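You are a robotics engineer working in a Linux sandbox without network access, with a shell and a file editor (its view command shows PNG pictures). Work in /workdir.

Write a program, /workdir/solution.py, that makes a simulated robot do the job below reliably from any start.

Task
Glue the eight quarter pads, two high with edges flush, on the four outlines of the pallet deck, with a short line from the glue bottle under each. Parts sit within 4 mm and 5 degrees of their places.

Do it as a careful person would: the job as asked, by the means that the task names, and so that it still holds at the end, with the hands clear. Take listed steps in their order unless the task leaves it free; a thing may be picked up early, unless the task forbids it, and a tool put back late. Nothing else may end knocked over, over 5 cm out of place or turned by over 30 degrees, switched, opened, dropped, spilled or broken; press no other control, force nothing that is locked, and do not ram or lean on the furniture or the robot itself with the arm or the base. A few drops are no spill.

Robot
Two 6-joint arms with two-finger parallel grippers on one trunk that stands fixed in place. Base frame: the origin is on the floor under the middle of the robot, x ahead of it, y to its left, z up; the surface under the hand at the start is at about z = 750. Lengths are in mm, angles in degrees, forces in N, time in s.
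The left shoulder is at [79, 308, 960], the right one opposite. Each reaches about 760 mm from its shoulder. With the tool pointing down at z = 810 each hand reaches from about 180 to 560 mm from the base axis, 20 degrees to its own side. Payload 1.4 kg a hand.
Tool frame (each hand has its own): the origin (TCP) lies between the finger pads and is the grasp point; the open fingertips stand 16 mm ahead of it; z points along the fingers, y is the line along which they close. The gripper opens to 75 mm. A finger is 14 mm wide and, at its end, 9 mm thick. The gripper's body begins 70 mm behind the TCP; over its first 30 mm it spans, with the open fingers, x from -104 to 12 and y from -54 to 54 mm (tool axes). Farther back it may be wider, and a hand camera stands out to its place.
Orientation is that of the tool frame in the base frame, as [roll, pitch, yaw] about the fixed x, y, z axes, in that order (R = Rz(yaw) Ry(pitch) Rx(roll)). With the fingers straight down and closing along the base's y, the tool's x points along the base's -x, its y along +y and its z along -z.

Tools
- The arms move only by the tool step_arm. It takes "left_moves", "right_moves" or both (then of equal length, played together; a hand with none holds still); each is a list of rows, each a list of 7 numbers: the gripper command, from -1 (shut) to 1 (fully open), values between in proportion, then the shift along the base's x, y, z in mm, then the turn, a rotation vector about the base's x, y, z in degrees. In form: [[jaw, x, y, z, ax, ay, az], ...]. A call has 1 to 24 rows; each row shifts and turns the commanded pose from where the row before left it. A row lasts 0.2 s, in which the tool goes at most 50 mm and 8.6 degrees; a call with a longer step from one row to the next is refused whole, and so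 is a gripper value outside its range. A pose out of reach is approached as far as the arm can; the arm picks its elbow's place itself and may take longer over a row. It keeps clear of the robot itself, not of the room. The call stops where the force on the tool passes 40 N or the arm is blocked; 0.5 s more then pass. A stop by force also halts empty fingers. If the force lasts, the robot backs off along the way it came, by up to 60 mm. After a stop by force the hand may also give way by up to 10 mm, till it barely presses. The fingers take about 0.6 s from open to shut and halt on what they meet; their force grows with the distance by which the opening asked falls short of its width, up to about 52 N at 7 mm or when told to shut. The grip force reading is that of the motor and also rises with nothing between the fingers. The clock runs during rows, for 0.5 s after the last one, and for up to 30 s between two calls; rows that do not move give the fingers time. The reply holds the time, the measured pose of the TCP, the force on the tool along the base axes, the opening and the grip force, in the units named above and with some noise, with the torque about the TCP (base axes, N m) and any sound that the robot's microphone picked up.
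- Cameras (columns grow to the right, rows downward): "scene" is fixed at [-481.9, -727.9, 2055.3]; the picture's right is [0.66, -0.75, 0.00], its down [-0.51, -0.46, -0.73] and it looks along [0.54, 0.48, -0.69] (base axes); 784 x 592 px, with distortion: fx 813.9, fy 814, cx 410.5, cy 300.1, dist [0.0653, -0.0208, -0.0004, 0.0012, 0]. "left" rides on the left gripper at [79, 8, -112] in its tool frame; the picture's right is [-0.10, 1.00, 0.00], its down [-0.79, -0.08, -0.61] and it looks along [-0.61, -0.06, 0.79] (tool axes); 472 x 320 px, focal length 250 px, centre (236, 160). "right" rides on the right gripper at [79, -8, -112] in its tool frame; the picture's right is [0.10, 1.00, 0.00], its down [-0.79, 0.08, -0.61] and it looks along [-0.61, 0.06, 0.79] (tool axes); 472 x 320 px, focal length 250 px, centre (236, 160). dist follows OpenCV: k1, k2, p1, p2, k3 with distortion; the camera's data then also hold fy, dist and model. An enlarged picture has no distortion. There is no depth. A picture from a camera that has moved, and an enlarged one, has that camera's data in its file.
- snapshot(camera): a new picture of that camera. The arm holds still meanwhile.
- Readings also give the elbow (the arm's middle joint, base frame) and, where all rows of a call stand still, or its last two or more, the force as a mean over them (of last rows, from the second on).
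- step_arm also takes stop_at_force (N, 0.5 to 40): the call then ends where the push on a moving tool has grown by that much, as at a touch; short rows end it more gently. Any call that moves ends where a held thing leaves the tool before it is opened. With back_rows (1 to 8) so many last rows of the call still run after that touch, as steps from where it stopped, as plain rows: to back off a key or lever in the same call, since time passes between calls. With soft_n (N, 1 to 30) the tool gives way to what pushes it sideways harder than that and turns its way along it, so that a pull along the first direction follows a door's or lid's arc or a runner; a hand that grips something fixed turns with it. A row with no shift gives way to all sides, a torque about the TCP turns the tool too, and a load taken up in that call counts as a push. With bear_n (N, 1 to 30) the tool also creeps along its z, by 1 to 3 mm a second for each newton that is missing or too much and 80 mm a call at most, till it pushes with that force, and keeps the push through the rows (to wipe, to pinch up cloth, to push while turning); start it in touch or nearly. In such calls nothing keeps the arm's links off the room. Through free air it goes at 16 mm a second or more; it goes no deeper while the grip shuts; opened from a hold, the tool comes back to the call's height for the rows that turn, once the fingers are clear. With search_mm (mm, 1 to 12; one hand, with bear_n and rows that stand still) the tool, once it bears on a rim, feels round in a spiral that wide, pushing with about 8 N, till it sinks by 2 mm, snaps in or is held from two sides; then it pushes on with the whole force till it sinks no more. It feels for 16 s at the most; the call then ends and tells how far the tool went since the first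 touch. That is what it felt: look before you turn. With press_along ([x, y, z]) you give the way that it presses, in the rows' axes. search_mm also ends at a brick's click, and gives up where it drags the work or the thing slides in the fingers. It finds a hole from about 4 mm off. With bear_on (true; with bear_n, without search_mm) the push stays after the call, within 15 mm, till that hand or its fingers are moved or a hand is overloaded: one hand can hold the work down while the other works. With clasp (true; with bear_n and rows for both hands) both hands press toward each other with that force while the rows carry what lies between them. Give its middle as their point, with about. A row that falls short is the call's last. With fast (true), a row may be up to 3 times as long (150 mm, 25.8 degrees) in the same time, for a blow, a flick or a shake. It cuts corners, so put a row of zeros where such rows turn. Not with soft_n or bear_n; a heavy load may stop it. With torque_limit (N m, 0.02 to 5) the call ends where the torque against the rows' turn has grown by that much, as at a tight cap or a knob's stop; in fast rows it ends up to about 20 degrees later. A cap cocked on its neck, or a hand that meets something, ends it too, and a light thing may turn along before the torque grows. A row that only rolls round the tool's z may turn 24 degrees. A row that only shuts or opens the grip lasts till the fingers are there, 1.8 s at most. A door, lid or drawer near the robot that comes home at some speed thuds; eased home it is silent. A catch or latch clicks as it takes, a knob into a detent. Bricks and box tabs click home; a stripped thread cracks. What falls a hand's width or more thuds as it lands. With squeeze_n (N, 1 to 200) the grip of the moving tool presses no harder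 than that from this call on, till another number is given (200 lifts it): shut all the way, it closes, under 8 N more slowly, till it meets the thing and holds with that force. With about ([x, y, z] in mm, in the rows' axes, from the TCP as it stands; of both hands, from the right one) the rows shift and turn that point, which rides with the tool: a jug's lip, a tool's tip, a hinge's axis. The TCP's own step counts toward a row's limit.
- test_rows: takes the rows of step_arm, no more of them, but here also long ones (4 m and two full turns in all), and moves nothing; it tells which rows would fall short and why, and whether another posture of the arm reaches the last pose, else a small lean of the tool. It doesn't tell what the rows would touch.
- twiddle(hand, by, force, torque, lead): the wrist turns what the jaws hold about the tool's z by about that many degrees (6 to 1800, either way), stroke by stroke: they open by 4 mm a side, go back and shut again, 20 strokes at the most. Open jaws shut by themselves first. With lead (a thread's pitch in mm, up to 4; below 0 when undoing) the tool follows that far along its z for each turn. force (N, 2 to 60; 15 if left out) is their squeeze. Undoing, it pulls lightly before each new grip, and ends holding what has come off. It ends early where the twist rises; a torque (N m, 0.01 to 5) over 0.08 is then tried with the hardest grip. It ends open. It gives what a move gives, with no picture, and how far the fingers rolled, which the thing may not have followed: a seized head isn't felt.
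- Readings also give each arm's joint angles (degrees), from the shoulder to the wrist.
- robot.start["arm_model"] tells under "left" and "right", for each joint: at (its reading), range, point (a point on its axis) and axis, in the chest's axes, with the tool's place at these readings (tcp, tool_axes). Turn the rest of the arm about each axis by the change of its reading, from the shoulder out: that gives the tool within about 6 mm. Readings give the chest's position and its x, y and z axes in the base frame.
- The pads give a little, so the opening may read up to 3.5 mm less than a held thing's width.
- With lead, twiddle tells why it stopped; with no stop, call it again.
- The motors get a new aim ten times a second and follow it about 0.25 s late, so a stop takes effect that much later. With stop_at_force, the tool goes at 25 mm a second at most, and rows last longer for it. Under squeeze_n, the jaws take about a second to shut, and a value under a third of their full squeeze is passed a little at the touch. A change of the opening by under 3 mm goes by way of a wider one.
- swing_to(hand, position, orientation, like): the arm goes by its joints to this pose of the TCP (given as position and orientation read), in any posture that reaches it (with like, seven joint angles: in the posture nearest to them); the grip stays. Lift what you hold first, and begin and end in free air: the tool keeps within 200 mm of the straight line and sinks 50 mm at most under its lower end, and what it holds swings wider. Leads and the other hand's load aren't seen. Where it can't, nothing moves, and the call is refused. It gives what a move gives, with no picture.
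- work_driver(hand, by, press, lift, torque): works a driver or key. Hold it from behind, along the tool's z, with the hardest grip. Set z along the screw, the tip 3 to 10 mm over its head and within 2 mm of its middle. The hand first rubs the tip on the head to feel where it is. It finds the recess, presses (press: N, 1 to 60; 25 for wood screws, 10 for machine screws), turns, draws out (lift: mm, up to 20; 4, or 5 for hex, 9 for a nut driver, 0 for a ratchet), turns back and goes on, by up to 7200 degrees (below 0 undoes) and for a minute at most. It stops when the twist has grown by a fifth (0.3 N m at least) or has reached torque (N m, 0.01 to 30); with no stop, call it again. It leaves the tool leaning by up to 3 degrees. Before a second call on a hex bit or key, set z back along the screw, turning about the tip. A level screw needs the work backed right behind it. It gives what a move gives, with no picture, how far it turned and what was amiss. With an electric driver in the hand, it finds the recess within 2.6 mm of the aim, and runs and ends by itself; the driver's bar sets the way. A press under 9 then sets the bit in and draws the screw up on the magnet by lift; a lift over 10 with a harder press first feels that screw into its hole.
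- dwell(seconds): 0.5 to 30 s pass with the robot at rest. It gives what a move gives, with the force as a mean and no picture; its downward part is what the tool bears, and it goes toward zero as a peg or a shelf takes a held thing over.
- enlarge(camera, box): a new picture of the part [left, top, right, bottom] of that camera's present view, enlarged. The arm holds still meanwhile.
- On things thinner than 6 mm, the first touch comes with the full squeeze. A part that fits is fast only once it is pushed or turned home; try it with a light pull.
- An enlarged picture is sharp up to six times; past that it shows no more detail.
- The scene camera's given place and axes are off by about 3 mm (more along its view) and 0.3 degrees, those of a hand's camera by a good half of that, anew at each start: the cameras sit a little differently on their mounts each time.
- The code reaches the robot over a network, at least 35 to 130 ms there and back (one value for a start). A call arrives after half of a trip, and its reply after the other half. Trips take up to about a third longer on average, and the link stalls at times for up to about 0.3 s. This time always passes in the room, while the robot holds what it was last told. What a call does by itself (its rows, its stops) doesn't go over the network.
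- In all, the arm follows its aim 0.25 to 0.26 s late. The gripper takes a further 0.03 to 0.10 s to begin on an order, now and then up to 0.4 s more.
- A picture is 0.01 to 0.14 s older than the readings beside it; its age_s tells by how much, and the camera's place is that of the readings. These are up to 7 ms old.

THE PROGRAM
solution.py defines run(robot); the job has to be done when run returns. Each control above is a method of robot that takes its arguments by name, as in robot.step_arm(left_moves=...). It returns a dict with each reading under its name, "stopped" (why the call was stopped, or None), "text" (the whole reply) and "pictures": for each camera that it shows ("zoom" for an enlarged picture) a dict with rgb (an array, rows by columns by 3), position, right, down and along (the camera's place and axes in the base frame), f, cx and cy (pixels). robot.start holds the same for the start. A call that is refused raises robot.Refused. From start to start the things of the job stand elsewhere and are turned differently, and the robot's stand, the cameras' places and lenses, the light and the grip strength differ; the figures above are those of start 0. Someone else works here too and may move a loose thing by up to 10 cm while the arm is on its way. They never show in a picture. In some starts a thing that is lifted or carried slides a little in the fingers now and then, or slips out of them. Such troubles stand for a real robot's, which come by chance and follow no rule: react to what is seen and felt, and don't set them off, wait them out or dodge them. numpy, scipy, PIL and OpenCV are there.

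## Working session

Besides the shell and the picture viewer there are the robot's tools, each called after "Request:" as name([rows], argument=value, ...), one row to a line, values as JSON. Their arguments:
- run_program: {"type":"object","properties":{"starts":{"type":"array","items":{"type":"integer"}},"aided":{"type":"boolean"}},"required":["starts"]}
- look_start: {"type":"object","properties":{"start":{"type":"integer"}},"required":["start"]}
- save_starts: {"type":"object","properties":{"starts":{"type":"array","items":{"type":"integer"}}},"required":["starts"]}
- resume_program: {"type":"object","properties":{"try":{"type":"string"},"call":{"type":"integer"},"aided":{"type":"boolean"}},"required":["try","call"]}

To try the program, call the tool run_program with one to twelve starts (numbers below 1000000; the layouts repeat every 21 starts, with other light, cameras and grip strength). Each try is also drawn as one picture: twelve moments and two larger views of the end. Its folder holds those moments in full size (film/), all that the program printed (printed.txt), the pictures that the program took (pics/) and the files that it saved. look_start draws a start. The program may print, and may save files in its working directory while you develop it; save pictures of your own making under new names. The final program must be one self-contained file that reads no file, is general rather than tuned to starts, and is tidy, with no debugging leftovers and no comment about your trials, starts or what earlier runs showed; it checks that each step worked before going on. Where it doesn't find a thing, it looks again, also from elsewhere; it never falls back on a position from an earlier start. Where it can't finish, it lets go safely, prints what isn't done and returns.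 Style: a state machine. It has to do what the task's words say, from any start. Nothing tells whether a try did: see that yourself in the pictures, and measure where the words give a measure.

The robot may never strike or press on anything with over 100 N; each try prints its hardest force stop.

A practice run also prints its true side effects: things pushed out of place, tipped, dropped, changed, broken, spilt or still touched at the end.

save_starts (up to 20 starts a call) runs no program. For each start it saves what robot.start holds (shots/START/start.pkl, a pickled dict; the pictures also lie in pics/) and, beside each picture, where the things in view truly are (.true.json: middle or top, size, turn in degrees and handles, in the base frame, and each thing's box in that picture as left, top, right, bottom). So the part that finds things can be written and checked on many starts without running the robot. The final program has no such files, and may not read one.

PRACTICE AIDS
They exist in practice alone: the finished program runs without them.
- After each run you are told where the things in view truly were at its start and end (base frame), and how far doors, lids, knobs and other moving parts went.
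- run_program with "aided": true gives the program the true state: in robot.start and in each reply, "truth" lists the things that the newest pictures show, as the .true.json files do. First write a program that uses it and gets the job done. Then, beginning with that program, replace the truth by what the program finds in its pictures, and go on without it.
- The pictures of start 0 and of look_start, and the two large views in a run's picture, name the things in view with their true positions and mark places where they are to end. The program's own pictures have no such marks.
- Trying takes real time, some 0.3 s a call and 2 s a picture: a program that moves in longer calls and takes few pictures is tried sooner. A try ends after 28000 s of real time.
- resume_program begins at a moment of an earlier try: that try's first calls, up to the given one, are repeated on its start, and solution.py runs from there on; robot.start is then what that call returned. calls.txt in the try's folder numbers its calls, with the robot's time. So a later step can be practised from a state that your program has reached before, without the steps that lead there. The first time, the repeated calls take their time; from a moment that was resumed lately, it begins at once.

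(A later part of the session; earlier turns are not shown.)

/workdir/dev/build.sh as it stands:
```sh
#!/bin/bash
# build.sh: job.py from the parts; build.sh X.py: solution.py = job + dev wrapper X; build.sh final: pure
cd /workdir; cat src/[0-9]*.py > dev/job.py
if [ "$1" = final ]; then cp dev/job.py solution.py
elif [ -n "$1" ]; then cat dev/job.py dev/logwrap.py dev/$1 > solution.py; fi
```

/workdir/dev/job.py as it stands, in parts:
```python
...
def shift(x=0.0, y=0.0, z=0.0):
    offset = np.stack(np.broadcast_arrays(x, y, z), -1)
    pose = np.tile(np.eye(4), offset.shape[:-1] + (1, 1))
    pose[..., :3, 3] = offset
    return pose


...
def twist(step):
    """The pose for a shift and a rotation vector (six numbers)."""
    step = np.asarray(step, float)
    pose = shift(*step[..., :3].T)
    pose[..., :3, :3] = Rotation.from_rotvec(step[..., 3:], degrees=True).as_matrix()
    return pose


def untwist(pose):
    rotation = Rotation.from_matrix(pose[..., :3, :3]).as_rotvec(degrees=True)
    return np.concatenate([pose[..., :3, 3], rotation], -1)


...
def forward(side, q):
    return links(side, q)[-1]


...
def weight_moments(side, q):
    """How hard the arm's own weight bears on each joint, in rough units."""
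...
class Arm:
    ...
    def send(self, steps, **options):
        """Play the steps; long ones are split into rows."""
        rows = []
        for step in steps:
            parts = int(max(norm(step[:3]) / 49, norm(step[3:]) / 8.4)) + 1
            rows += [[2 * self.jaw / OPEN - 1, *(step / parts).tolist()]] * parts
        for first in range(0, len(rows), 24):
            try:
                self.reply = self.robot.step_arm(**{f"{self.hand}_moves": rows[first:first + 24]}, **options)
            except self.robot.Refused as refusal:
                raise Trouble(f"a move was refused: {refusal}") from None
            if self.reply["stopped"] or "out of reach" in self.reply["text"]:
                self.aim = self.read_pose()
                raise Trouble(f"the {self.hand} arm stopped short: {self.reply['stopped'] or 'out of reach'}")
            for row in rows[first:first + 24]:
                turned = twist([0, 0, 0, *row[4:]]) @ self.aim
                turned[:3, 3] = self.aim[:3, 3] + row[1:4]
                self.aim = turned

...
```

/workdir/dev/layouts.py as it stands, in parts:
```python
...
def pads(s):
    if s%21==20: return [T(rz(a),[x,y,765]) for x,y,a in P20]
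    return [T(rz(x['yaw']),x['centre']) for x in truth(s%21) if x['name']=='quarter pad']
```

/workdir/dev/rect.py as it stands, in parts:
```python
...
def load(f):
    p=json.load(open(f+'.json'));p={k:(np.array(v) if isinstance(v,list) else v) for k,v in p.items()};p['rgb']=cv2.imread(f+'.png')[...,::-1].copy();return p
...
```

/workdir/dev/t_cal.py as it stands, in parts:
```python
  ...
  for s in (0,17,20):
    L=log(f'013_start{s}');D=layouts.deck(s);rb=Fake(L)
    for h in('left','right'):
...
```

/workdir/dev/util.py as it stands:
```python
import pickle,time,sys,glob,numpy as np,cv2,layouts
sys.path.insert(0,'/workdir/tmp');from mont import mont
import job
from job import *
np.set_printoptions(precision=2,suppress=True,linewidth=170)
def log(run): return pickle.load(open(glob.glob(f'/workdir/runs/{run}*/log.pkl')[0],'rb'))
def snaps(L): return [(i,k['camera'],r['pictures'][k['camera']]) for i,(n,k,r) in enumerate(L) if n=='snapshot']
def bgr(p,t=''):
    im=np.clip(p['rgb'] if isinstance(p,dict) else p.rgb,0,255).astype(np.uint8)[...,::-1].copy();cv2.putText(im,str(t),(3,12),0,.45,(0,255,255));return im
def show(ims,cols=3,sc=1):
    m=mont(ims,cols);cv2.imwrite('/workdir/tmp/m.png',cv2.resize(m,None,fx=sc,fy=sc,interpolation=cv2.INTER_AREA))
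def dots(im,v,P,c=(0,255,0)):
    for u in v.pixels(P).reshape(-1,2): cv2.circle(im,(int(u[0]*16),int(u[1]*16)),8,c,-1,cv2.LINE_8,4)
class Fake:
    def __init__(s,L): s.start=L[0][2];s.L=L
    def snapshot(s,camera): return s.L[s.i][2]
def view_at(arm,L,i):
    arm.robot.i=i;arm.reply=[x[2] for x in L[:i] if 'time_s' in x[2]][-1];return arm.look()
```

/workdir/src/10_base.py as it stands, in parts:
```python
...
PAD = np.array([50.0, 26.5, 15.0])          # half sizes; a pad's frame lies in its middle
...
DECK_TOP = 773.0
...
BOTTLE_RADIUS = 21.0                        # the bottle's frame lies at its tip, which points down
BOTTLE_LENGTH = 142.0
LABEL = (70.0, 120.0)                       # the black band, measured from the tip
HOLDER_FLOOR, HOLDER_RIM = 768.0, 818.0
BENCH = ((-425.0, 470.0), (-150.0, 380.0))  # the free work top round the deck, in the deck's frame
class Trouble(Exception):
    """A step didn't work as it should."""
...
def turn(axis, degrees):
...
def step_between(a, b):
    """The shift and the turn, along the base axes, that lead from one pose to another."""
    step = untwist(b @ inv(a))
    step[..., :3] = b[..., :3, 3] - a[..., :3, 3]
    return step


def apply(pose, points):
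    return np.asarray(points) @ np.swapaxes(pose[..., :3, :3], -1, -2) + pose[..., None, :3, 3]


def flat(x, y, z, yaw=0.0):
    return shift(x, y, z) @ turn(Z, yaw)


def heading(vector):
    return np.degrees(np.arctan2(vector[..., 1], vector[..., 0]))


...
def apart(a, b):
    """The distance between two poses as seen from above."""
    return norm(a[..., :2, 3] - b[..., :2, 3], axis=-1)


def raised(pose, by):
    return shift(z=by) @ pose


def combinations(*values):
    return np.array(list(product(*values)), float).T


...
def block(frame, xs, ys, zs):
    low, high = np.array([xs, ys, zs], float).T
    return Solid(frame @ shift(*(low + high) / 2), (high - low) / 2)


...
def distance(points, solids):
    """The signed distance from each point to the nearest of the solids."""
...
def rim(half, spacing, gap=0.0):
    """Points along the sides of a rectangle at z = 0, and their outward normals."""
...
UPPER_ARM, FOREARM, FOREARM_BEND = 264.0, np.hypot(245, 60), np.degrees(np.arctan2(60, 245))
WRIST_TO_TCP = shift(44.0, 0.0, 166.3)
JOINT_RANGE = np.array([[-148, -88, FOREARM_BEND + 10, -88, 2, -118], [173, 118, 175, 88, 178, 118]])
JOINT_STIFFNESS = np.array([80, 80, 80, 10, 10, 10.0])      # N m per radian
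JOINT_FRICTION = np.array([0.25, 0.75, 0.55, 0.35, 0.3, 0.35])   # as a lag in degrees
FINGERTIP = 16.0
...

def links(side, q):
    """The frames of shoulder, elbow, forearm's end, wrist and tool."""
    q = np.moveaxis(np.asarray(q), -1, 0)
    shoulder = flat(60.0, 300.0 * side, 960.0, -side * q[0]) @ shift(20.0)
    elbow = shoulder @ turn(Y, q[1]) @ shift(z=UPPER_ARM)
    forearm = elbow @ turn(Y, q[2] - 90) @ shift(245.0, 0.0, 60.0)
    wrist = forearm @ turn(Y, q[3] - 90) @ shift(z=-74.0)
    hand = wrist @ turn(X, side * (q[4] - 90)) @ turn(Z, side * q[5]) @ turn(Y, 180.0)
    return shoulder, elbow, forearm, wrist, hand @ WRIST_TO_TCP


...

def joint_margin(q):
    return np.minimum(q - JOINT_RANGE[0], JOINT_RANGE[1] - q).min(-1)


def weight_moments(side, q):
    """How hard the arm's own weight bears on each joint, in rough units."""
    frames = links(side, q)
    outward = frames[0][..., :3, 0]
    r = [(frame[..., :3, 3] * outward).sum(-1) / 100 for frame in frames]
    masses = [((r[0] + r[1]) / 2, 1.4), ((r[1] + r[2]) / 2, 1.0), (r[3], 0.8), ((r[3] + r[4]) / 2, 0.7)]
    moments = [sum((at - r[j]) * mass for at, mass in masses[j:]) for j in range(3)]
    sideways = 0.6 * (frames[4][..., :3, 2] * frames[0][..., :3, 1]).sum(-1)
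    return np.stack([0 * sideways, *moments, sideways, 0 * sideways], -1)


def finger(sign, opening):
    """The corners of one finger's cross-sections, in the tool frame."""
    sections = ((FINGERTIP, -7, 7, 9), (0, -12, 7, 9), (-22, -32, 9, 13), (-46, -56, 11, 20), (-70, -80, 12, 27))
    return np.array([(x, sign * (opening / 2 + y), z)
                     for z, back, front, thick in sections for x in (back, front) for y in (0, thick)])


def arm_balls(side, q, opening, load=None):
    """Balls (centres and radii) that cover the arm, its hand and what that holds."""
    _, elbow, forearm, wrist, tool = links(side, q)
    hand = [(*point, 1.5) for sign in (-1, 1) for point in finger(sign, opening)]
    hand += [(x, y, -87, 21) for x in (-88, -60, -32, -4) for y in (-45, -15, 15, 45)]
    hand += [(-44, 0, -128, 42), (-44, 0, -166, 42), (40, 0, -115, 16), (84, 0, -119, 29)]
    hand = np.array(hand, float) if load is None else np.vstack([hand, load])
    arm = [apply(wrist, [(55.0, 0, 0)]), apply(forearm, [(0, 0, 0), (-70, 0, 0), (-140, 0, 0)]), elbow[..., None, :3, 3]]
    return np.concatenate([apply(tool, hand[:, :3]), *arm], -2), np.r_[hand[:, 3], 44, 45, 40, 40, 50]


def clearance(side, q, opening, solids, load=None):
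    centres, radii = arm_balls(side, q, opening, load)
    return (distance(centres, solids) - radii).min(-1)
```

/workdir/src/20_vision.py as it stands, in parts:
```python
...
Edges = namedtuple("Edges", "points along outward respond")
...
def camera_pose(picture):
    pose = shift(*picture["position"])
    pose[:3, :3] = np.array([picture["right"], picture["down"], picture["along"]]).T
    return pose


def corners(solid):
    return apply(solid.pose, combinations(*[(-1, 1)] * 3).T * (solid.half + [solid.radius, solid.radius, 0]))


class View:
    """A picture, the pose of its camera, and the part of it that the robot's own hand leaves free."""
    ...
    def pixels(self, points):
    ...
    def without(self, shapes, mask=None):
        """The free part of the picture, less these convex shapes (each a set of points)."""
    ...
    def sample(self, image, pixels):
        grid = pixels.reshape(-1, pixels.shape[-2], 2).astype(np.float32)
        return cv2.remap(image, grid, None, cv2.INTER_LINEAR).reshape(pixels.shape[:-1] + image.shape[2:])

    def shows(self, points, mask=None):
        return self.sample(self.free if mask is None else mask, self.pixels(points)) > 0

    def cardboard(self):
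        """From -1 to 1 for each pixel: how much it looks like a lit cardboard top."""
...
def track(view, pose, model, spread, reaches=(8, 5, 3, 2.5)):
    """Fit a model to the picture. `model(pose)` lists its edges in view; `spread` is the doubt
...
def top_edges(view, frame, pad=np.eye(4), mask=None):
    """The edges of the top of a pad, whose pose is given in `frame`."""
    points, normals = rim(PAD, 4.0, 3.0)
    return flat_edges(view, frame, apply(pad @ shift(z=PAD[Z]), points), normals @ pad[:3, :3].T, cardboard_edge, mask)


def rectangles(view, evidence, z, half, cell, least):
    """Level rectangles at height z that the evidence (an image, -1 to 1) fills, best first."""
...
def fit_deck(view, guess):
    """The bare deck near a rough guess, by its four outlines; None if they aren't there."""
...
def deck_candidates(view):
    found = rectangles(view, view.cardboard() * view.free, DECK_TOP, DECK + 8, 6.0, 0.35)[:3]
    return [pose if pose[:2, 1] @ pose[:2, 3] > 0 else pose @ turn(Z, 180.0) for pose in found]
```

```bash
cd /workdir/dev; python3 - <<'P'
from util import *
for s in range(20):
    st=pickle.load(open(f'../shots/{s}/start.pkl','rb'))
    print(s,[(c[0],st['pictures'][c]['f'],st['pictures'][c]['cx'],'dist' in st['pictures'][c],st['pictures'][c].get('model')) for c in('left','right','scene')],st['chest position'])
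data=pickle.load(open('cal.pkl','rb'))
floor = np.diag([0.8, 0.8, 0.6, 0.1, 0.1, 0.15]) ** 2
for (s,h),(mount,D,out) in data.items():
    side=1 if h=='left' else -1
    q,seen,cov,lag=(np.array(p) for p in zip(*out));tau=weight_moments(side,q)
    for mode in range(3):
        def err(x):
            dq=x[:6]+x[6:12]*tau-x[18:24]*np.sign(lag)
            return untwist(inv(twist(x[24:30])@forward(side,q+dq)@mount@twist(x[12:18])@seen)@D)
        sd=np.r_[[2.]*6,.01,.1,.1,.5,.5,.01,[2.]*3,[.2]*3,[.15]*6,[[.01]*6,[5,5,5,.01,.01,.01],[5,5,5,.5,.5,.01]][mode]]
        r=least_squares(lambda x:np.r_[x/sd,np.linalg.solve(np.linalg.cholesky(cov+floor),err(x)[...,None]).ravel()],np.zeros(30))
        print(s,h,len(q),mode,round(r.cost,1),r.x[:6],r.x[7:11],r.x[12:18],r.x[24:],err(r.x).std(0))
P
```

```text
0 [('l', 249.8, 236.0, False, None), ('r', 249.8, 236.0, False, None), ('s', 813.9, 410.5, True, 'radial')] [-0.0, -0.1, 960.0]
1 [('l', 249.8, 236.0, False, None), ('r', 249.8, 236.0, False, None), ('s', 813.9, 410.5, True, 'radial')] [-0.0, 0.1, 960.0]
2 [('l', 249.8, 236.0, False, None), ('r', 249.8, 236.0, False, None), ('s', 813.9, 410.5, True, 'radial')] [0.1, 0.2, 960.1]
3 [('l', 249.8, 236.0, False, None), ('r', 249.8, 236.0, False, None), ('s', 612.4, 410.5, True, 'radial')] [0.0, 0.1, 959.9]
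4 [('l', 249.8, 236.0, False, None), ('r', 249.8, 236.0, False, None), ('s', 645.2, 410.5, True, 'radial')] [-0.0, 0.1, 960.0]
5 [('l', 249.8, 236.0, False, None), ('r', 249.8, 236.0, False, None), ('s', 709.0, 410.5, True, 'radial')] [-0.0, -0.1, 960.0]
6 [('l', 249.8, 236.0, False, None), ('r', 249.8, 236.0, False, None), ('s', 666.5, 410.5, True, 'radial')] [0.1, -0.1, 960.2]
7 [('l', 249.8, 236.0, False, None), ('r', 249.8, 236.0, False, None), ('s', 644.0, 410.5, True, 'radial')] [-0.1, -0.0, 960.1]
8 [('l', 249.8, 236.0, False, None), ('r', 249.8, 236.0, False, None), ('s', 699.5, 410.5, True, 'radial')] [0.1, -0.2, 960.0]
9 [('l', 249.8, 236.0, False, None), ('r', 249.8, 236.0, False, None), ('s', 589.9, 410.5, True, 'radial')] [-0.1, -0.1, 959.9]
10 [('l', 249.8, 236.0, False, None), ('r', 249.8, 236.0, False, None), ('s', 565.2, 410.5, True, 'radial')] [0.1, 0.2, 960.0]
11 [('l', 249.8, 236.0, False, None), ('r', 249.8, 236.0, False, None), ('s', 620.5, 410.5, True, 'radial')] [-0.0, 0.2, 960.1]
12 [('l', 249.8, 236.0, False, None), ('r', 249.8, 236.0, False, None), ('s', 813.9, 410.5, True, 'radial')] [-0.0, -0.0, 960.0]
13 [('l', 249.8, 236.0, False, None), ('r', 249.8, 236.0, False, None), ('s', 813.9, 410.5, True, 'radial')] [-0.2, 0.0, 960.1]
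14 [('l', 249.8, 236.0, False, None), ('r', 249.8, 236.0, False, None), ('s', 551.8, 410.5, True, 'radial')] [-0.0, -0.0, 959.9]
15 [('l', 249.8, 236.0, False, None), ('r', 249.8, 236.0, False, None), ('s', 626.7, 410.5, True, 'radial')] [0.1, -0.1, 959.8]
16 [('l', 249.8, 236.0, False, None), ('r', 249.8, 236.0, False, None), ('s', 813.9, 410.5, True, 'radial')] [0.2, 0.1, 959.9]
17 [('l', 249.8, 236.0, False, None), ('r', 249.8, 236.0, False, None), ('s', 813.9, 410.5, True, 'radial')] [-0.2, -0.4, 960.1]
18 [('l', 249.8, 236.0, False, None), ('r', 249.8, 236.0, False, None), ('s', 643.7, 410.5, True, 'radial')] [0.0, 0.1, 959.9]
19 [('l', 249.8, 236.0, False, None), ('r', 249.8, 236.0, False, None), ('s', 632.8, 410.5, True, 'radial')] [0.2, -0.0, 959.8]
0 left 10 0 51.0 [-1.52  0.36 -0.94  1.37 -1.64  2.99] [0.03 0.05 0.72 0.75] [-2.29  2.36  2.44 -0.06 -0.21 -0.14] [ 0.   -0.    0.    0.01  0.01 -0.  ] [1.27 1.15 0.66 0.19 0.16 0.1 ]
0 left 10 1 31.2 [-1.22 -1.33  0.58  1.   -1.62  3.23] [0.11 0.06 0.93 0.17] [-2.56  2.63  2.04 -0.07 -0.12 -0.06] [ 6.51  0.03 -0.07  0.   -0.   -0.  ] [0.59 0.76 0.71 0.16 0.14 0.08]
0 left 10 2 17.0 [-1.05 -0.27  0.26  1.24 -1.92  3.5 ] [0.06 0.02 0.4  0.  ] [-2.21  2.33  1.75 -0.09 -0.1  -0.06] [12.32  8.22 -3.06  0.39 -0.44 -0.  ] [0.43 0.44 0.17 0.12 0.09 0.05]
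0 right 8 0 51.4 [ 0.68 -3.19  2.48 -3.74 -0.8  -0.65] [0.11 0.04 0.26 0.57] [ 3.29 -5.42 -6.76 -0.08 -0.46 -0.44] [-0.   -0.   -0.   -0.   -0.01 -0.  ] [0.96 0.99 0.67 0.11 0.24 0.05]
0 right 8 1 20.6 [-0.4  -0.37 -0.12 -3.27 -0.83 -1.65] [0.02 0.03 0.48 0.45] [ 0.11 -1.83 -3.98  0.04 -0.25 -0.21] [-16.55  -0.1   -0.22  -0.    -0.    -0.  ] [0.19 0.39 0.53 0.11 0.12 0.03]
0 right 8 2 9.9 [-0.32  0.33 -0.14 -3.4  -1.06 -1.36] [0.02 0.01 0.26 0.6 ] [-0.27 -1.5  -3.33  0.15 -0.09 -0.07] [-4.84 -3.73 -0.35 -0.1  -0.74 -0.  ] [0.2  0.28 0.28 0.05 0.1  0.03]
17 left 10 0 26.0 [ 0.33 -1.39  1.23 -1.47  0.24 -1.86] [ 0.09 -0.    0.27 -0.08] [ 0.27  0.15 -2.44  0.    0.18  0.15] [-0.   -0.   -0.    0.   -0.01  0.  ] [0.89 0.81 0.42 0.2  0.13 0.13]
17 left 10 1 14.1 [-0.14 -0.65  0.39 -1.04  0.27 -2.29] [ 0.03 -0.02  0.1   0.29] [ 1.35 -0.08 -1.51 -0.01  0.08  0.06] [-4.61 -2.11 -1.8   0.   -0.    0.  ] [0.75 0.57 0.29 0.11 0.07 0.14]
17 left 10 2 12.2 [-0.03 -0.41  0.43 -1.1   0.21 -2.15] [ 0.03 -0.02  0.14  0.03] [ 1.46 -0.16 -1.34  0.01  0.06  0.03] [ 0.07 -0.25 -2.35  0.07 -0.28 -0.  ] [0.74 0.58 0.21 0.1  0.04 0.13]
17 right 9 0 51.5 [ 0.9  -2.12  1.71 -3.59 -0.62 -1.61] [ 0.11  0.02 -0.01  0.13] [ 3.92 -1.43 -3.59 -0.03 -0.6  -0.59] [-0.    0.   -0.   -0.   -0.01 -0.  ] [1.22 0.84 0.72 0.11 0.16 0.09]
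17 right 9 1 22.8 [-0.59 -0.22  0.03 -3.15 -0.65 -2.94] [ 0.04  0.01 -0.05  0.1 ] [-0.17 -0.78 -1.68 -0.03 -0.2  -0.19] [-17.24   3.6    0.33  -0.    -0.    -0.  ] [0.49 0.27 0.64 0.1  0.11 0.07]
17 right 9 2 7.3 [-0.42  0.16 -0.01 -3.14 -0.98 -2.46] [ 0.04 -0.   -0.07  0.23] [-0.51 -0.87 -1.34  0.03 -0.07 -0.07] [-2.66 -1.61 -1.63 -0.2  -0.81 -0.  ] [0.19 0.16 0.14 0.04 0.06 0.08]
20 left 11 0 33.2 [ 0.03 -0.37  0.6  -0.6  -0.37 -3.38] [ 0.03 -0.01  0.01  0.89] [-0.55 -1.09 -1.04 -0.31  0.13  0.16] [-0.   -0.   -0.    0.01 -0.01  0.  ] [0.47 0.54 0.54 0.18 0.16 0.12]
20 left 11 1 26.0 [-0.48 -0.11  0.12 -0.26 -0.38 -3.86] [ 0.01 -0.02 -0.13  1.16] [ 0.4  -0.83 -0.91 -0.3   0.05  0.07] [-2.68 -2.79 -2.    0.   -0.    0.  ] [0.59 0.42 0.49 0.15 0.12 0.11]
20 left 11 2 11.2 [-0.24  0.43  0.11 -0.37 -0.5  -3.55] [ 0.01 -0.02  0.05  0.58] [ 0.67 -1.01 -0.02 -0.24 -0.03  0.01] [ 8.8   1.51 -3.23  0.18 -0.71 -0.  ] [0.39 0.34 0.21 0.08 0.05 0.06]
20 right 8 0 16.3 [ 0.05 -0.24  0.15  0.11  0.66 -0.11] [0.05 0.   0.17 0.2 ] [ 1.57 -1.19  0.59  0.02 -0.11 -0.12] [-0.  0. -0. -0. -0. -0.] [0.25 0.47 0.83 0.11 0.11 0.06]
20 right 8 1 14.7 [-0.3  -0.21 -0.17  0.33  0.66 -0.43] [0.05 0.01 0.28 0.19] [ 0.74 -0.39  0.21 -0.   -0.01 -0.03] [-3.02  2.21 -2.13 -0.   -0.   -0.  ] [0.25 0.3  0.82 0.13 0.11 0.06]
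20 right 8 2 5.8 [-0.26  0.04 -0.02  0.14  0.35 -0.19] [0.03 0.02 0.11 0.15] [ 0.52 -0.71  0.41 -0.01  0.09  0.05] [ 5.57 -3.62 -3.01 -0.31 -0.49  0.  ] [0.26 0.19 0.31 0.09 0.06 0.03]
```

```bash
cd /workdir/dev; python3 - <<'P'
from util import *
data=pickle.load(open('cal.pkl','rb'))
floor = np.diag([0.4, 0.4, 0.3, 0.07, 0.07, 0.07]) ** 2
for (s,h),(mount,D,out) in data.items():
    side=1 if h=='left' else -1
    q,seen,cov,lag=(np.array(p) for p in zip(*out));tau=weight_moments(side,q);B=shift(60,300*side,900)
    for mode in range(2):
        def err(x):
            dq=x[:6]+x[6:12]*tau-x[18:24]*np.sign(lag)+x[30:36]*np.tanh(tau*8)
            return untwist(inv(B@twist(x[24:30])@inv(B)@forward(side,q+dq)@mount@twist(x[12:18])@seen)@D)
        sd=np.r_[[2.]*6,.01,.1,.1,.5,.5,.01,[2.]*3,[.2]*3,[.15]*6,[2,2,2,.5,.5,.01],np.r_[0,0,0,1,1,0]*.2*mode+.001]
        r=least_squares(lambda x:np.r_[x/sd,np.linalg.solve(np.linalg.cholesky(cov+floor),err(x)[...,None]).ravel()],np.zeros(36))
        print(s,h[0],round(r.cost,1),'c',r.x[7:11],'m',r.x[12:18].round(1),'b',r.x[18:24],'B',r.x[24:29].round(1),r.x[33:35])
P
```

```text
0 l 20.7 c [ 0.05  0.02  0.39 -0.4 ] m [-2.2  2.4  1.8 -0.1 -0.1 -0.1] b [0.18 0.1  0.05 0.02 0.09 0.01] B [ 5.6  2.9 -1.2  0.4 -0.8] [ 0. -0.]
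0 l 18.1 c [ 0.05  0.03  0.23 -0.26] m [-2.2  2.4  1.8 -0.1 -0.1 -0. ] b [0.19 0.07 0.03 0.01 0.07 0.02] B [ 5.6  2.1 -0.6  0.3 -0.9] [ 0.12 -0.09]
0 r 30.0 c [ 0.06 -0.    0.12  0.58] m [ 0.9 -2.8 -5.2  0.  -0.1 -0.1] b [0.09 0.09 0.08 0.07 0.06 0.03] B [-9.1 -2.1 -0.1 -0.4 -0.6] [-0.  0.]
0 r 30.0 c [ 0.06 -0.    0.12  0.56] m [ 0.9 -2.8 -5.2  0.  -0.1 -0.1] b [0.09 0.09 0.08 0.07 0.06 0.03] B [-9.1 -2.1 -0.1 -0.4 -0.6] [-0.01  0.01]
17 l 32.4 c [ 0.05 -0.02  0.13 -0.16] m [ 1.4  0.4 -2.1  0.   0.1  0. ] b [ 0.02 -0.02  0.03  0.07 -0.   -0.01] B [-3.3 -1.7 -2.1  0.  -0.4] [ 0. -0.]
17 l 30.5 c [ 0.05 -0.01 -0.06  0.01] m [ 1.4  0.1 -1.9  0.   0.1  0. ] b [ 0.02 -0.03 -0.01  0.04  0.   -0.  ] B [-3.5 -1.8 -1.6  0.  -0.3] [ 0.11 -0.04]
17 r 23.6 c [ 0.08 -0.01 -0.15  0.28] m [ 0.9 -1.2 -2.5 -0.  -0.2 -0.2] b [ 0.12  0.04  0.03 -0.01  0.07  0.11] B [-7.2  0.1 -0.5 -0.5 -0.9] [-0.  0.]
17 r 23.5 c [ 0.08 -0.01 -0.13  0.22] m [ 0.9 -1.1 -2.4 -0.  -0.2 -0.2] b [ 0.12  0.04  0.03 -0.01  0.05  0.1 ] B [-7.3  0.2 -0.4 -0.5 -0.9] [-0.04  0.06]
20 l 13.7 c [ 0.03 -0.04  0.15  0.15] m [ 0.7 -0.7 -0.1 -0.2 -0.  -0. ] b [0.15 0.05 0.05 0.06 0.05 0.06] B [-1.4 -1.3 -1.7  0.1 -1.1] [ 0. -0.]
20 l 10.9 c [ 0.03 -0.01 -0.04  0.27] m [ 0.5 -1.   0.2 -0.2 -0.   0. ] b [0.15 0.05 0.01 0.02 0.05 0.06] B [-1.3 -1.  -0.9  0.1 -1.1] [ 0.13 -0.06]
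20 r 5.8 c [0.03 0.03 0.04 0.26] m [ 1.  -1.   0.6 -0.   0.1  0. ] b [ 0.15  0.04 -0.   -0.01  0.08  0.07] B [ 0.5 -0.3 -0.9 -0.4 -0.7] [-0.  0.]
20 r 5.5 c [0.03 0.02 0.06 0.11] m [ 1.  -1.1  0.8 -0.   0.1  0. ] b [ 0.15  0.04  0.   -0.01  0.06  0.07] B [ 0.6 -0.2 -0.9 -0.4 -0.7] [0.  0.1]
```

```bash
cd /workdir/src; python3 - <<'P'
s=open('10_base.py').read()
i=s.index('def links(side, q):')
s=s[:i]+'''def joint_margin(q):
    return np.minimum(q - JOINT_RANGE[0], JOINT_RANGE[1] - q).min(-1)


def finger(sign, opening):
    """The corners of one finger's cross-sections, in the tool frame."""
    sections = ((FINGERTIP, -7, 7, 9), (0, -12, 7, 9), (-22, -32, 9, 13), (-46, -56, 11, 20), (-70, -80, 12, 27))
    return np.array([(x, sign * (opening / 2 + y), z)
                     for z, back, front, thick in sections for x in (back, front) for y in (0, thick)])


class Chain:
    """The kinematics of one arm (side 1: left, -1: right), whose stand may be a little off."""

    def __init__(self, side, stand_error=np.zeros(6)):
        self.side = side
        self.stand = shift(60.0, 300.0 * side, 960.0) @ twist(stand_error)

    def links(self, q):
        """The frames of shoulder, elbow, forearm's end, wrist and tool."""
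        q = np.moveaxis(np.asarray(q), -1, 0)
        shoulder = self.stand @ turn(Z, -self.side * q[0]) @ shift(20.0)
        elbow = shoulder @ turn(Y, q[1]) @ shift(z=UPPER_ARM)
        forearm = elbow @ turn(Y, q[2] - 90) @ shift(245.0, 0.0, 60.0)
        wrist = forearm @ turn(Y, q[3] - 90) @ shift(z=-74.0)
        hand = wrist @ turn(X, self.side * (q[4] - 90)) @ turn(Z, self.side * q[5]) @ turn(Y, 180.0)
        return shoulder, elbow, forearm, wrist, hand @ WRIST_TO_TCP

    def forward(self, q):
        return self.links(q)[-1]

    def inverse(self, pose):
        """The joint angles for a tool pose; out of reach, the arm is stretched towards it."""
        def corner(a, b, opposite):
            return np.degrees(np.arccos(np.clip((a * a + b * b - opposite ** 2) / (2 * a * b), -1, 1)))

        hand = inv(self.stand) @ pose @ inv(WRIST_TO_TCP)
        wrist = hand[..., :3, 3]
        swing = heading(wrist)
        r = turn(Z, -swing) @ hand @ turn(Y, 180.0)
        pitch = np.arctan2(r[..., 0, 2], r[..., 2, 2])
        lean = -np.degrees(np.arcsin(np.clip(r[..., 1, 2], -1, 1)))
        spin = np.degrees(np.arctan2(r[..., 1, 0], r[..., 1, 1]))
        out = norm(wrist[..., :2], axis=-1) - 20 + 74 * np.sin(pitch)
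        up = wrist[..., 2] + 74 * np.cos(pitch)
        span = np.hypot(out, up)
        shoulder = np.degrees(np.arctan2(out, up)) - corner(UPPER_ARM, span, FOREARM)
        elbow = 180 - corner(UPPER_ARM, FOREARM, span) + FOREARM_BEND
        nod = np.degrees(pitch) - shoulder - elbow + 180
        return np.stack([-self.side * swing, shoulder, elbow, nod, 90 + self.side * lean, self.side * spin], -1)

    def weight_moments(self, q):
        """How hard the arm's own weight bears on each joint, in rough units."""
        frames = self.links(q)
        r = [(frame[..., :3, 3] * frames[0][..., :3, 0]).sum(-1) / 100 for frame in frames]
        masses = [((r[0] + r[1]) / 2, 1.4), ((r[1] + r[2]) / 2, 1.0), (r[3], 0.8), ((r[3] + r[4]) / 2, 0.7)]
        moments = [sum((at - r[j]) * mass for at, mass in masses[j:]) for j in range(3)]
        sideways = 0.6 * self.side * (frames[4][..., :3, 2] * frames[0][..., :3, 1]).sum(-1)
        return np.stack([0 * sideways, *moments, sideways, 0 * sideways], -1)

    def give(self, q, force, point):
        """How far the joints give way when the hand exerts a force at a point of the tool frame."""
        places = apply(self.forward(q[:, None] + np.vstack([np.zeros(6), 0.01 * np.eye(6)])), [point])[:, :, 0]
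        levers = (places[:, 1:] - places[:, :1]) / np.radians(0.01) / 1000
        return np.degrees(levers @ np.asarray(force, float) / JOINT_STIFFNESS)

    def clearance(self, q, opening, solids, load=None):
        """The gap between the solids and balls that cover the arm, its hand and what that holds."""
        _, elbow, forearm, wrist, tool = self.links(q)
        hand = [(*point, 1.5) for sign in (-1, 1) for point in finger(sign, opening)]
        hand += [(x, y, -87, 21) for x in (-88, -60, -32, -4) for y in (-45, -15, 15, 45)]
        hand += [(-44, 0, -128, 42), (-44, 0, -166, 42), (40, 0, -115, 16), (84, 0, -119, 29)]
        hand = np.array(hand, float) if load is None else np.vstack([hand, load])
        centres = np.concatenate([apply(tool, hand[:, :3]), apply(wrist, [(55, 0, 0)]), apply(elbow, [(0, 0, 0)]),
                                  apply(forearm, [(0, 0, 0), (-70, 0, 0), (-140, 0, 0)])], -2)
        return (distance(centres, solids) - np.r_[hand[:, 3], 44, 50, 45, 40, 40]).min(-1)

'''
open('10_base.py','w').write(s)
P
cat > 30_arm.py <<'P'

# ------------------------------------------------------------------------------------------ arms

OPEN = 75.0
Load = namedtuple("Load", "balls weight middle")     # in the tool frame
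Sighting = namedtuple("Sighting", "arm reading rising deck doubt")   # the deck in the camera's frame


class Arm:
    """One arm. The poses given to it and by it are true ones, as far as it is calibrated."""

    # Its errors: the joints' zeros, their sag and their play, the camera's mount, the arm's stand.
    USUAL = np.r_[[0] * 6, 0, 0.04, 0, 0.1, 0.2, 0, 0.12, [0.05] * 5, [0] * 12]
    DOUBT = np.r_[1.0, 1.0, 1.0, 2.5, 1.5, 2.5, 0.01, 0.04, 0.04, 0.3, 0.3, 0.01, [0.05] * 6,
                  [2.0] * 3, [0.2] * 3, 4.0, 4.0, 2.0, 0.6, 0.6, 0.01]

    def __init__(self, robot, hand):
        self.robot, self.hand = robot, hand
        self.side = 1 if hand == "left" else -1
        self.motors = self.chain = Chain(self.side)
        self.errors = self.USUAL.copy()
        self.reply = robot.start
        self.aim = self.read_pose()
        self.mount = inv(self.aim) @ camera_pose(robot.start["pictures"][hand])
        self.lag = np.array([-JOINT_FRICTION, JOINT_FRICTION])   # for joints that go down, and up
        self.rising = np.zeros(6, int)
        self.jaw = OPEN
        self.load = None

    # -- readings

    def read_pose(self):
        pose = shift(*self.reply[f"{self.hand}_position"])
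        pose[:3, :3] = Rotation.from_euler("xyz", self.reply[f"{self.hand}_orientation"], degrees=True).as_matrix()
        return pose

    def deviation(self, reading, rising, errors):
        """What to add to the motors' readings to get the true joint angles."""
        return errors[:6] + errors[6:12] * self.motors.weight_moments(reading) - errors[12:18] * (2 * rising - 1)

    def tool_and_camera(self, reading, rising, errors):
        tool = Chain(self.side, errors[24:]).forward(reading + self.deviation(reading, rising, errors))
        return tool, tool @ self.mount @ twist(errors[18:24])

    @property
    def q(self):
        reading = self.motors.inverse(self.read_pose())
        return reading + self.deviation(reading, self.rising, self.errors)

    @property
    def pose(self):
        return self.chain.forward(self.q)

    @property
    def opening(self):
        return self.reply[f"{self.hand}_gripper_width"]

    def look(self):
        picture = self.robot.snapshot(camera=self.hand)["pictures"][self.hand]
        reading = self.motors.inverse(camera_pose(picture) @ inv(self.mount))
        tool, camera = self.tool_and_camera(reading, self.rising, self.errors)
        body = corners(block(np.eye(4), (-104, 12), (-54, 54), (-100, -70)))
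        view = View(picture, camera, [apply(tool, part) for part in (finger(-1, self.opening), finger(1, self.opening), body)])
        view.reading, view.tool = reading, tool
        return view

    def room(self, poses, opening, solids, load=None):
        """The joint angles for these poses and their clearance, which is negative out of reach."""
        q = self.chain.inverse(poses)
        room = np.full(q.shape[:-1], -np.inf)
        within = joint_margin(q) > 5
        if within.any():
            room[within] = self.chain.clearance(q[within], opening, solids, load)
        return q, room

    # -- motion

    def send(self, steps, **options):
        """Play the steps; long ones are split into rows."""
        rows = []
        for step in steps:
            parts = int(max(norm(step[:3]) / 49, norm(step[3:]) / 8.4)) + 1
            rows += [[2 * self.jaw / OPEN - 1, *(step / parts).tolist()]] * parts
        for first in range(0, len(rows), 24):
            try:
                self.reply = self.robot.step_arm(**{f"{self.hand}_moves": rows[first:first + 24]}, **options)
            except self.robot.Refused as refusal:
                raise Trouble(f"a move was refused: {refusal}") from None
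            if self.reply["stopped"] or "out of reach" in self.reply["text"]:
                self.aim = self.read_pose()
                raise Trouble(f"the {self.hand} arm stopped short: {self.reply['stopped'] or 'out of reach'}")
            for row in rows[first:first + 24]:
                turned = twist([0, 0, 0, *row[4:]]) @ self.aim
                turned[:3, 3] = self.aim[:3, 3] + row[1:4]
                self.aim = turned

    def paced(self, path, speed):
        """Joint angles along a path, one set for each row: `speed` mm a row, eased at both ends."""
        poses = self.chain.forward(path)
        steps = step_between(poses[:-1], poses[1:])
        cost = np.maximum(norm(steps[:, :3], axis=1) / speed, norm(steps[:, 3:], axis=1) / min(7.5, speed / 3))
        gone = np.r_[0, np.cumsum(cost + 1e-9)]
        rows = np.arange(int(gone[-1]) + (3 if gone[-1] > 1 else 2))
        shares = np.cumsum(np.minimum(1, np.minimum((rows + 1) / 1.8, (len(rows) - rows) / 2.8)))
        return np.stack([np.interp(shares / shares[-1] * gone[-1], gone, joint) for joint in path.T], -1)

    def follow(self, path, speed, push=None, at=(0, 0, 0)):
        """Go along a path of joint angles, with the aims led ahead by what friction and load take.
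        `push` is the force to exert at the point `at` of the tool frame, where the move touches."""
        rows, last = self.paced(path, speed), self.q
        rising = []
        for q in rows:
            moves = np.abs(q - last) > 0.03
            self.rising = np.where(moves, q > last, self.rising)
            last = np.where(moves, q, last)
            rising.append(self.rising)
        rising = np.array(rising)
        aims = rows - self.deviation(rows - self.errors[:6], rising, self.errors) + self.lag[rising, np.arange(6)]
        if self.load:
            aims += self.chain.give(rows, (0, 0, self.load.weight), self.load.middle)
        if push is not None:
            aims += self.chain.give(rows, push, at)
        poses = np.concatenate([self.aim[None], self.motors.forward(aims)])
        self.send(step_between(poses[:-1], poses[1:]))
        if push is None:
            self.lag[self.rising, np.arange(6)] += np.clip(0.8 * (rows[-1] - self.q), -0.4, 0.4)
            self.lag = np.clip(self.lag, -JOINT_FRICTION - 1.2, JOINT_FRICTION + 1.2)

    def line(self, goal, speed=20.0, **contact):
        """Move the tool straight to a pose."""
        start = self.pose
        poses = start @ twist(np.linspace(0, 1, 21)[:, None] * untwist(inv(start) @ goal))
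        self.follow(np.clip(self.chain.inverse(poses), *JOINT_RANGE), speed, **contact)

    def settle(self, goal, within=1.0):
        """Creep up on a pose near by."""
        for _ in range(4):
            error = step_between(self.pose, goal)
            if norm(error[:3]) < within and norm(error[3:]) < within:
                return
            self.line(goal, 8.0)

    def travel(self, goal, solids, speed=45.0):
        """Go to a pose by the lowest way that clears the solids."""
        start, end = self.q, np.clip(self.chain.inverse(goal), *JOINT_RANGE)
        u = np.linspace(0, 1, 61)
        across = self.chain.forward(start + np.clip((u[:, None] - 0.12) / 0.76, 0, 1) * (end - start))
        arch = np.clip(np.minimum(u, 1 - u) / 0.22, 0, 1)
        least_lack, way = np.inf, None
        for height in (0, 25, 50, 80, 120, 170, 230):
            path = np.clip(self.chain.inverse(raised(across, height * arch)), *JOINT_RANGE)
            room = self.chain.clearance(path, max(self.jaw, self.opening), solids, self.load and self.load.balls)
            lack = (np.minimum(14, np.minimum(room[0] + 80 * u, room[-1] + 80 * (1 - u)) - 1) - room).max()
            if lack < least_lack - 1:
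                least_lack, way = lack, path
            if lack <= 0:
                break
        if least_lack > 12:
            raise Trouble(f"no free way for the {self.hand} arm")
        self.follow(way, speed)

    def grip(self, opening, squeeze=25.0):
        self.jaw = opening
        self.send(np.zeros((2, 6)), squeeze_n=squeeze)

    def wait(self, seconds):
        self.reply = self.robot.dwell(seconds=float(np.clip(seconds, 0.5, 30)))


def calibrate(arms, sightings, deck):
    """Fit the arms' errors and the deck's pose to sightings of the deck; returns that pose."""
    arms = [arm for arm in arms if any(sighting.arm is arm for sighting in sightings)]
    floor = np.diag([0.5, 0.5, 0.4, 0.08, 0.08, 0.08]) ** 2

    def unpack(x):
        return deck @ flat(x[0], x[1], 0.0, x[2]), x[3:].reshape(len(arms), -1)

    def residuals(x):
        pose, scores = unpack(x)
        parts = [x[3:]]
        for arm, score in zip(arms, scores):
            readings, rising, seen, doubt = map(np.array, zip(*[s[1:] for s in sightings if s.arm is arm]))
            _, cameras = arm.tool_and_camera(readings, rising, Arm.USUAL + score * Arm.DOUBT)
            error = untwist(inv(cameras @ seen) @ pose)
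            error = np.linalg.solve(np.linalg.cholesky(doubt + floor), error[..., None]).ravel()
            parts.append(error / (1 + (error / 6) ** 2) ** 0.25)
        return np.concatenate(parts)

    start = np.r_[0, 0, 0, np.ravel([(arm.errors - Arm.USUAL) / Arm.DOUBT for arm in arms])]
    deck, scores = unpack(least_squares(residuals, start, ftol=1e-4).x)
    for arm, score in zip(arms, scores):
        arm.errors = Arm.USUAL + score * Arm.DOUBT
        arm.chain = Chain(arm.side, arm.errors[24:])
    return deck

P
cat >> 20_vision.py <<'P'

def fit_pad(view, guess, spread=(15, 15, 2, 0.3, 0.3, 15), reaches=(8, 5, 3, 2.5), mask=None):
    """A loose pad near a guess; None unless most of its top's edges are found."""
    fit = track(view, guess, lambda pose: [top_edges(view, pose, mask=mask)], spread, reaches)
    if fit.found < max(42, 0.7 * fit.shown):
        return None
    points, normals = rim(PAD, 10.0, 6.0)
    towards = apply(inv(fit.pose), [view.eye]) - points
    facing = (towards * normals).sum(1) > 0.2 * norm(towards, axis=1)
    top = view.sample(view.rgb, view.pixels(apply(fit.pose, points - 8 * normals + [0, 0, PAD[Z]])))[:, 0]
    sides = view.sample(view.rgb, view.pixels(apply(fit.pose, points)))[facing, 0]
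    return fit if len(sides) == 0 or np.median(sides) < 0.75 * np.median(top) else None


def bottle_edges(view, pose, mask=None):
    """The edges of the bottle's black band: its two ends and its two sides."""
    eye = apply(inv(pose), [view.eye])[0]
    edge_on = np.degrees(np.arccos(BOTTLE_RADIUS / max(norm(eye[:2]), BOTTLE_RADIUS)))
    angles = np.linspace(-0.75, 0.75, 13) * edge_on
    heights = np.linspace(LABEL[0] + 3, LABEL[1] - 3, 10)
    places = [(angle, z, end) for z, end in zip(LABEL, (-1, 1)) for angle in angles]
    places += [(sign * edge_on, z, 0) for sign in (-1, 1) for z in heights]
    angle, z, end = np.array(places).T
    frames = flat(0.0, 0.0, z, heading(eye) + angle) @ shift(BOTTLE_RADIUS)
    radial, around, up, points = np.moveaxis(frames[:, :3], -1, 0)
    keep = view.shows(apply(pose, points), mask)
    along, outward = np.where(end[:, None], around, up), np.where(end[:, None], end[:, None] * up, radial)
    return [Edges(points[keep], along[keep], outward[keep], label_edge)]


def fit_bottle(view, guess, spread=(15, 15, 1.5, 0.3, 0.3, 0), reaches=(8, 5, 3, 2.5)):
    fit = track(view, guess, lambda pose: bottle_edges(view, pose), spread, reaches)
    return fit if fit.found >= max(18, 0.55 * fit.shown) else None


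def bottle_candidate(view, deck):
    """Where on the bench the picture looks most like the bottle in its holder, and how much."""
    x, y = combinations(*[np.arange(*span, 4.0) for span in BENCH])
    tips = apply(deck, np.c_[x, y, 0 * x + HOLDER_FLOOR - DECK_TOP])
    frames = flat(*tips.T, heading(view.eye - tips))

    def ring(heights, angles, radius=BOTTLE_RADIUS):
        z, angle = combinations(heights, np.radians(angles))
        points = apply(frames, np.c_[radius * np.cos(angle), radius * np.sin(angle), z])
        return view.sample(view.rgb, view.pixels(points)), view.shows(points).all(1)

    cap, cap_shown = ring([BOTTLE_LENGTH], np.arange(0, 360, 45), 15.0)
    band, band_shown = ring(np.linspace(LABEL[0] + 4, LABEL[1] - 4, 5), (-45, -15, 15, 45))
    ends, ends_shown = ring([LABEL[0] - 7, LABEL[1] + 7], (-35, 0, 35))
    dark = np.percentile(band.max(-1), 70, axis=1)
    white = np.percentile(cap.min(-1) - 1.5 * np.ptp(cap, axis=-1), 20, axis=1)
    score = np.minimum(white - dark, 3 * (np.percentile(ends.max(-1), 20, axis=1) - dark))
    score *= cap_shown & band_shown & ends_shown
    return shift(*tips[score.argmax()]), score.max()

P
cd ../dev; ./build.sh; cat > t_det.py <<'P'
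from util import *
def replay_rising(a,L,i):
    aim=Arm(a.robot,a.hand).aim.copy()
    for n,k,r in L[:i]:
        if n=='step_arm' and a.hand+'_moves' in k:
            for row in k[a.hand+'_moves']:
                t=twist([0,0,0,*row[4:]])@aim;t[:3,3]=aim[:3,3]+row[1:4];aim=t
            a.reply=r
    a.rising=(a.motors.inverse(aim)>a.motors.inverse(a.read_pose()))*1
allv={}
for s in (0,17,20):
    L=log(f'013_start{s}');D=layouts.deck(s);rb=Fake(L);arms={h:Arm(rb,h) for h in('left','right')};S=[]
    for i,h,p in snaps(L):
        if h=='scene': continue
        a=arms[h];replay_rising(a,L,i);v=view_at(a,L,i);f=fit_deck(v,D)
        if not f:
            for g in deck_candidates(v)[:1]: f=fit_deck(v,g)
        if f and apart(f.pose,D)<60: S.append(Sighting(a,v.reading,a.rising,inv(v.camera)@f.pose,inv(f.information)))
    t=time.time();deck=calibrate(list(arms.values()),S,D);print(s,untwist(inv(D)@deck),time.time()-t)
    for a in arms.values(): print(a.errors[:12],a.errors[18:])
    V=[]
    for i,h,p in snaps(L):
        if h=='scene': V.append(View(p,camera_pose(p)));continue
        a=arms[h];replay_rising(a,L,i);V.append(view_at(a,L,i))
    allv[s]=(deck,V)
pickle.dump(allv,open('views.pkl','wb'))
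P
python3 t_det.py; cat > t_det2.py <<'P'
from util import *
allv=pickle.load(open('views.pkl','rb'))
for s,(deck,V) in allv.items():
    G=deck@inv(layouts.deck(s));pads=[G@p for p in layouts.pads(s)];B=deck@shift(90,180,-5)
    for k,v in enumerate(V):
        t=time.time();mask=v.without([corners(block(deck,(-160,160),(-112,112),(-15,0)))])
        c=rectangles(v,v.cardboard()*mask,780,PAD,3.,.7);o=[];t1=time.time()-t
        for g in c:
            l=(inv(deck)@g)[:2,3]
            if not all(lo-20<x<hi+20 for x,(lo,hi) in zip(l,BENCH)): continue
            f=fit_pad(v,raised(g,-15));j=np.argmin([apart(g,p) for p in pads]);d=apart(f.pose if f else g,pads[j])
            if f: o.append(f'{j}:{d:.0f}' if d<25 else f'FALSE{l.round()}')
            elif d<25: o.append(f'({j})')
        t2=time.time()-t
        b,sc=bottle_candidate(v,deck);f=fit_bottle(v,b)
        print(s,k,' '.join(o),'| bottle',int(sc),int(apart(b,B)),f and (round(apart(f.pose,B),1),f.found,f.shown),f'{t1:.2f} {t2:.2f} {time.time()-t-t2:.2f}' if k==0 else '')
P
python3 t_det2.py
```

```text
0 [-7.03  2.11  0.    0.    0.    1.07] 0.5736255645751953
[-1.89  0.16  0.21  1.41 -1.95  3.74 -0.    0.04  0.    0.23 -0.13  0.  ] [-2.29  2.96  1.3  -0.05 -0.06 -0.01  4.15  2.74 -2.2   0.38 -0.8   0.  ]
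[ 0.82 -1.    0.17 -3.3  -1.   -1.31  0.    0.04 -0.    0.25  0.13 -0.  ] [ 0.92 -2.35 -3.57  0.1  -0.12 -0.12 -4.15 -2.74  0.8  -0.55 -0.04  0.  ]
17 [-4.58  7.8   0.    0.    0.    0.82] 0.48829221725463867
[-0.72 -0.42  0.32 -1.16  0.21 -2.01  0.    0.04 -0.    0.16  0.15 -0.  ] [ 1.25  0.08 -1.82  0.02  0.08  0.05  1.66 -1.33 -1.78  0.11 -0.25  0.  ]
[ 0.37 -0.13 -0.16 -3.03 -1.05 -2.48  0.    0.04 -0.   -0.04 -0.01 -0.  ] [-0.53 -0.83 -1.7  -0.02 -0.08 -0.07 -1.66  1.33 -0.22 -0.49 -0.65  0.  ]
20 [ 0.57  1.86  0.    0.    0.   -0.25] 0.4211432933807373
[-0.    0.58  0.18 -0.48 -0.5  -3.57  0.    0.03 -0.    0.15  0.2  -0.  ] [ 0.69 -0.74 -0.03 -0.17 -0.03 -0.02 -0.27 -0.67 -1.65  0.07 -1.09  0.  ]
[-0.18 -0.19  0.22  0.16  0.23  0.19  0.    0.04  0.   -0.03 -0.02 -0.  ] [ 1.18 -0.89  0.39  0.03  0.05  0.01  0.27  0.68 -0.93 -0.5  -0.64 -0.  ]
0 0 3:2 4:2 2:2 5:2 7:2 0:1 | bottle 41 85 None 1.19 1.25 0.44
0 1 4:9 3:3 FALSE[ 47. 278.] (7) | bottle 35 196 None 
0 2 1:7 6:7 3:7 7:7 4:3 | bottle 38 223 None 
0 3 7:2 4:5 6:3 (3) 4:9 | bottle 29 332 None 
0 4  | bottle 0 611 None 
0 5 3:2 | bottle 10 293 None 
0 6 2:12 0:10 (3) | bottle 0 611 None 
0 7 3:7 5:3 4:5 2:4 (1) 0:2 | bottle 94 14 (np.float64(25.6), 43, 46) 
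0 8 0:5 6:5 | bottle 0 611 None 
0 9 0:6 7:3 2:7 6:6 (3) (5) | bottle 55 328 None 
0 10 5:2 1:1 3:4 | bottle 0 611 None 
0 11 7:1 (3) | bottle 55 157 None 
0 12 0:3 7:3 6:3 (2) | bottle 0 611 None 
0 13 3:2 6:3 7:1 | bottle 47 132 None 
0 14 1:2 3:1 4:1 5:3 | bottle 73 26 (np.float64(26.4), 25, 26) 
0 15 5:1 3:1 1:1 | bottle 66 6 (np.float64(9.8), 41, 46) 
0 16 6:3 7:3 1:3 3:3 4:1 | bottle 7 279 None 
0 17 7:2 1:1 (3) | bottle 0 611 None 
0 18 3:1 5:2 6:2 3:2 | bottle 62 448 None 
0 19 5:4 3:3 | bottle 6 315 (np.float64(309.7), 30, 46) 
0 20 5:2 7:1 3:2 (1) | bottle 113 10 (np.float64(11.9), 45, 46) 
0 21 6:0 7:0 3:1 (4) (1) | bottle 22 103 None 
0 22 4:2 1:2 3:1 5:1 6:2 (7) | bottle 38 495 None 
0 23 2:1 4:1 6:2 0:2 7:3 | bottle 0 611 None 
0 24 6:2 3:4 4:3 | bottle 49 43 None 
0 25 2:7 1:11 3:5 5:11 7:9 4:5 | bottle 88 328 None 
17 0 5:0 6:1 0:1 2:1 4:1 | bottle 69 5 (np.float64(9.1), 38, 46) 1.01 1.05 0.29
17 1 0:5 5:1 (2) | bottle 33 11 None 
17 2 5:1 6:1 0:1 | bottle 0 611 None 
17 3 1:1 3:1 5:2 (4) | bottle 0 611 None 
17 4  | bottle 0 611 None 
17 5  | bottle 0 611 None 
17 6 5:2 4:1 2:2 | bottle 0 611 None 
17 7 4:2 | bottle 49 2 (np.float64(8.7), 44, 46) 
17 8 1:2 7:4 4:2 0:3 6:2 FALSE[-433.  380.] (2) | bottle 29 7 (np.float64(22.0), 45, 46) 
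17 9 4:0 2:3 7:1 0:0 (1) | bottle 50 6 (np.float64(14.5), 43, 46) 
17 10 7:1 1:2 3:1 (5) | bottle 0 611 None 
17 11 5:0 7:1 | bottle 48 400 None 
17 12 4:0 (1) | bottle 0 611 None 
17 13 2:1 6:2 5:0 | bottle 0 277 None 
17 14 1:2 3:2 5:3 | bottle 0 611 None 
17 15 1:2 3:4 7:1 3:3 | bottle 44 7 (np.float64(9.0), 40, 46) 
17 16 5:2 7:2 (2) (3) (1) | bottle 7 511 None 
17 17 5:2 7:5 | bottle 0 611 None 
17 18 2:2 7:4 3:3 1:1 3:2 | bottle 45 12 (np.float64(11.2), 44, 46) 
17 19 1:3 3:7 (7) | bottle 0 611 None 
17 20 1:3 5:4 3:4 | bottle 0 611 None 
17 21 7:3 1:2 | bottle 0 611 None 
17 22 2:1 5:3 7:4 | bottle 9 463 None 
17 23 4:4 1:4 0:5 | bottle 0 611 None 
17 24 6:1 | bottle 0 611 None 
17 25 6:12 0:12 1:6 3:7 5:1 7:4 | bottle 51 471 None 
20 0 5:0 2:1 0:0 4:0 | bottle 127 2 (np.float64(9.1), 43, 46) 1.00 1.04 0.37
20 1 2:4 FALSE[ 71. 323.] (0) | bottle 28 205 None 
20 2 3:1 5:2 6:3 4:0 1:1 2:1 | bottle 92 170 None 
20 3 4:4 5:2 2:5 | bottle 93 267 None 
20 4 (4) | bottle 0 611 None 
20 5 5:0 | bottle 4 94 None 
20 6 0:2 6:3 (2) (7) | bottle 81 291 None 
20 7 0:1 2:1 5:0 (6) | bottle 39 14 None 
20 8 3:2 0:1 5:1 2:2 7:2 4:1 | bottle 138 22 (np.float64(23.3), 42, 46) 
20 9 0:1 2:1 7:1 5:0 6:2 | bottle 91 7 (np.float64(14.7), 45, 46) 
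20 10 1:2 7:2 5:3 3:2 | bottle 2 259 None 
20 11 5:2 | bottle 58 339 None 
20 12 0:1 2:2 (5) | bottle 0 611 None 
20 13 5:1 4:2 | bottle 71 290 None 
20 14 7:8 5:5 4:5 2:3 (3) | bottle 151 26 (np.float64(28.5), 29, 33) 
20 15 7:3 3:3 (5) | bottle 152 12 (np.float64(12.7), 42, 46) 
20 16 5:2 3:9 1:7 3:4 | bottle 56 326 None 
20 17 3:6 5:5 6:4 1:3 4:2 | bottle 39 169 None 
20 18 7:5 | bottle 110 2 (np.float64(9.9), 41, 46) 
20 19 5:6 6:6 7:6 (3) | bottle 38 199 None 
20 20 7:7 | bottle 27 325 (np.float64(344.5), 26, 46) 
20 21 5:8 3:15 3:10 7:8 1:7 | bottle 45 381 None 
20 22 5:4 3:7 7:6 1:5 3:3 | bottle 127 3 (np.float64(9.9), 41, 46) 
20 23 0:3 2:3 4:3 3:8 | bottle 0 611 None 
20 24 6:3 5:7 4:1 | bottle 29 163 None 
20 25 0:11 6:14 2:12 4:13 1:25 | bottle 91 74 None 
```

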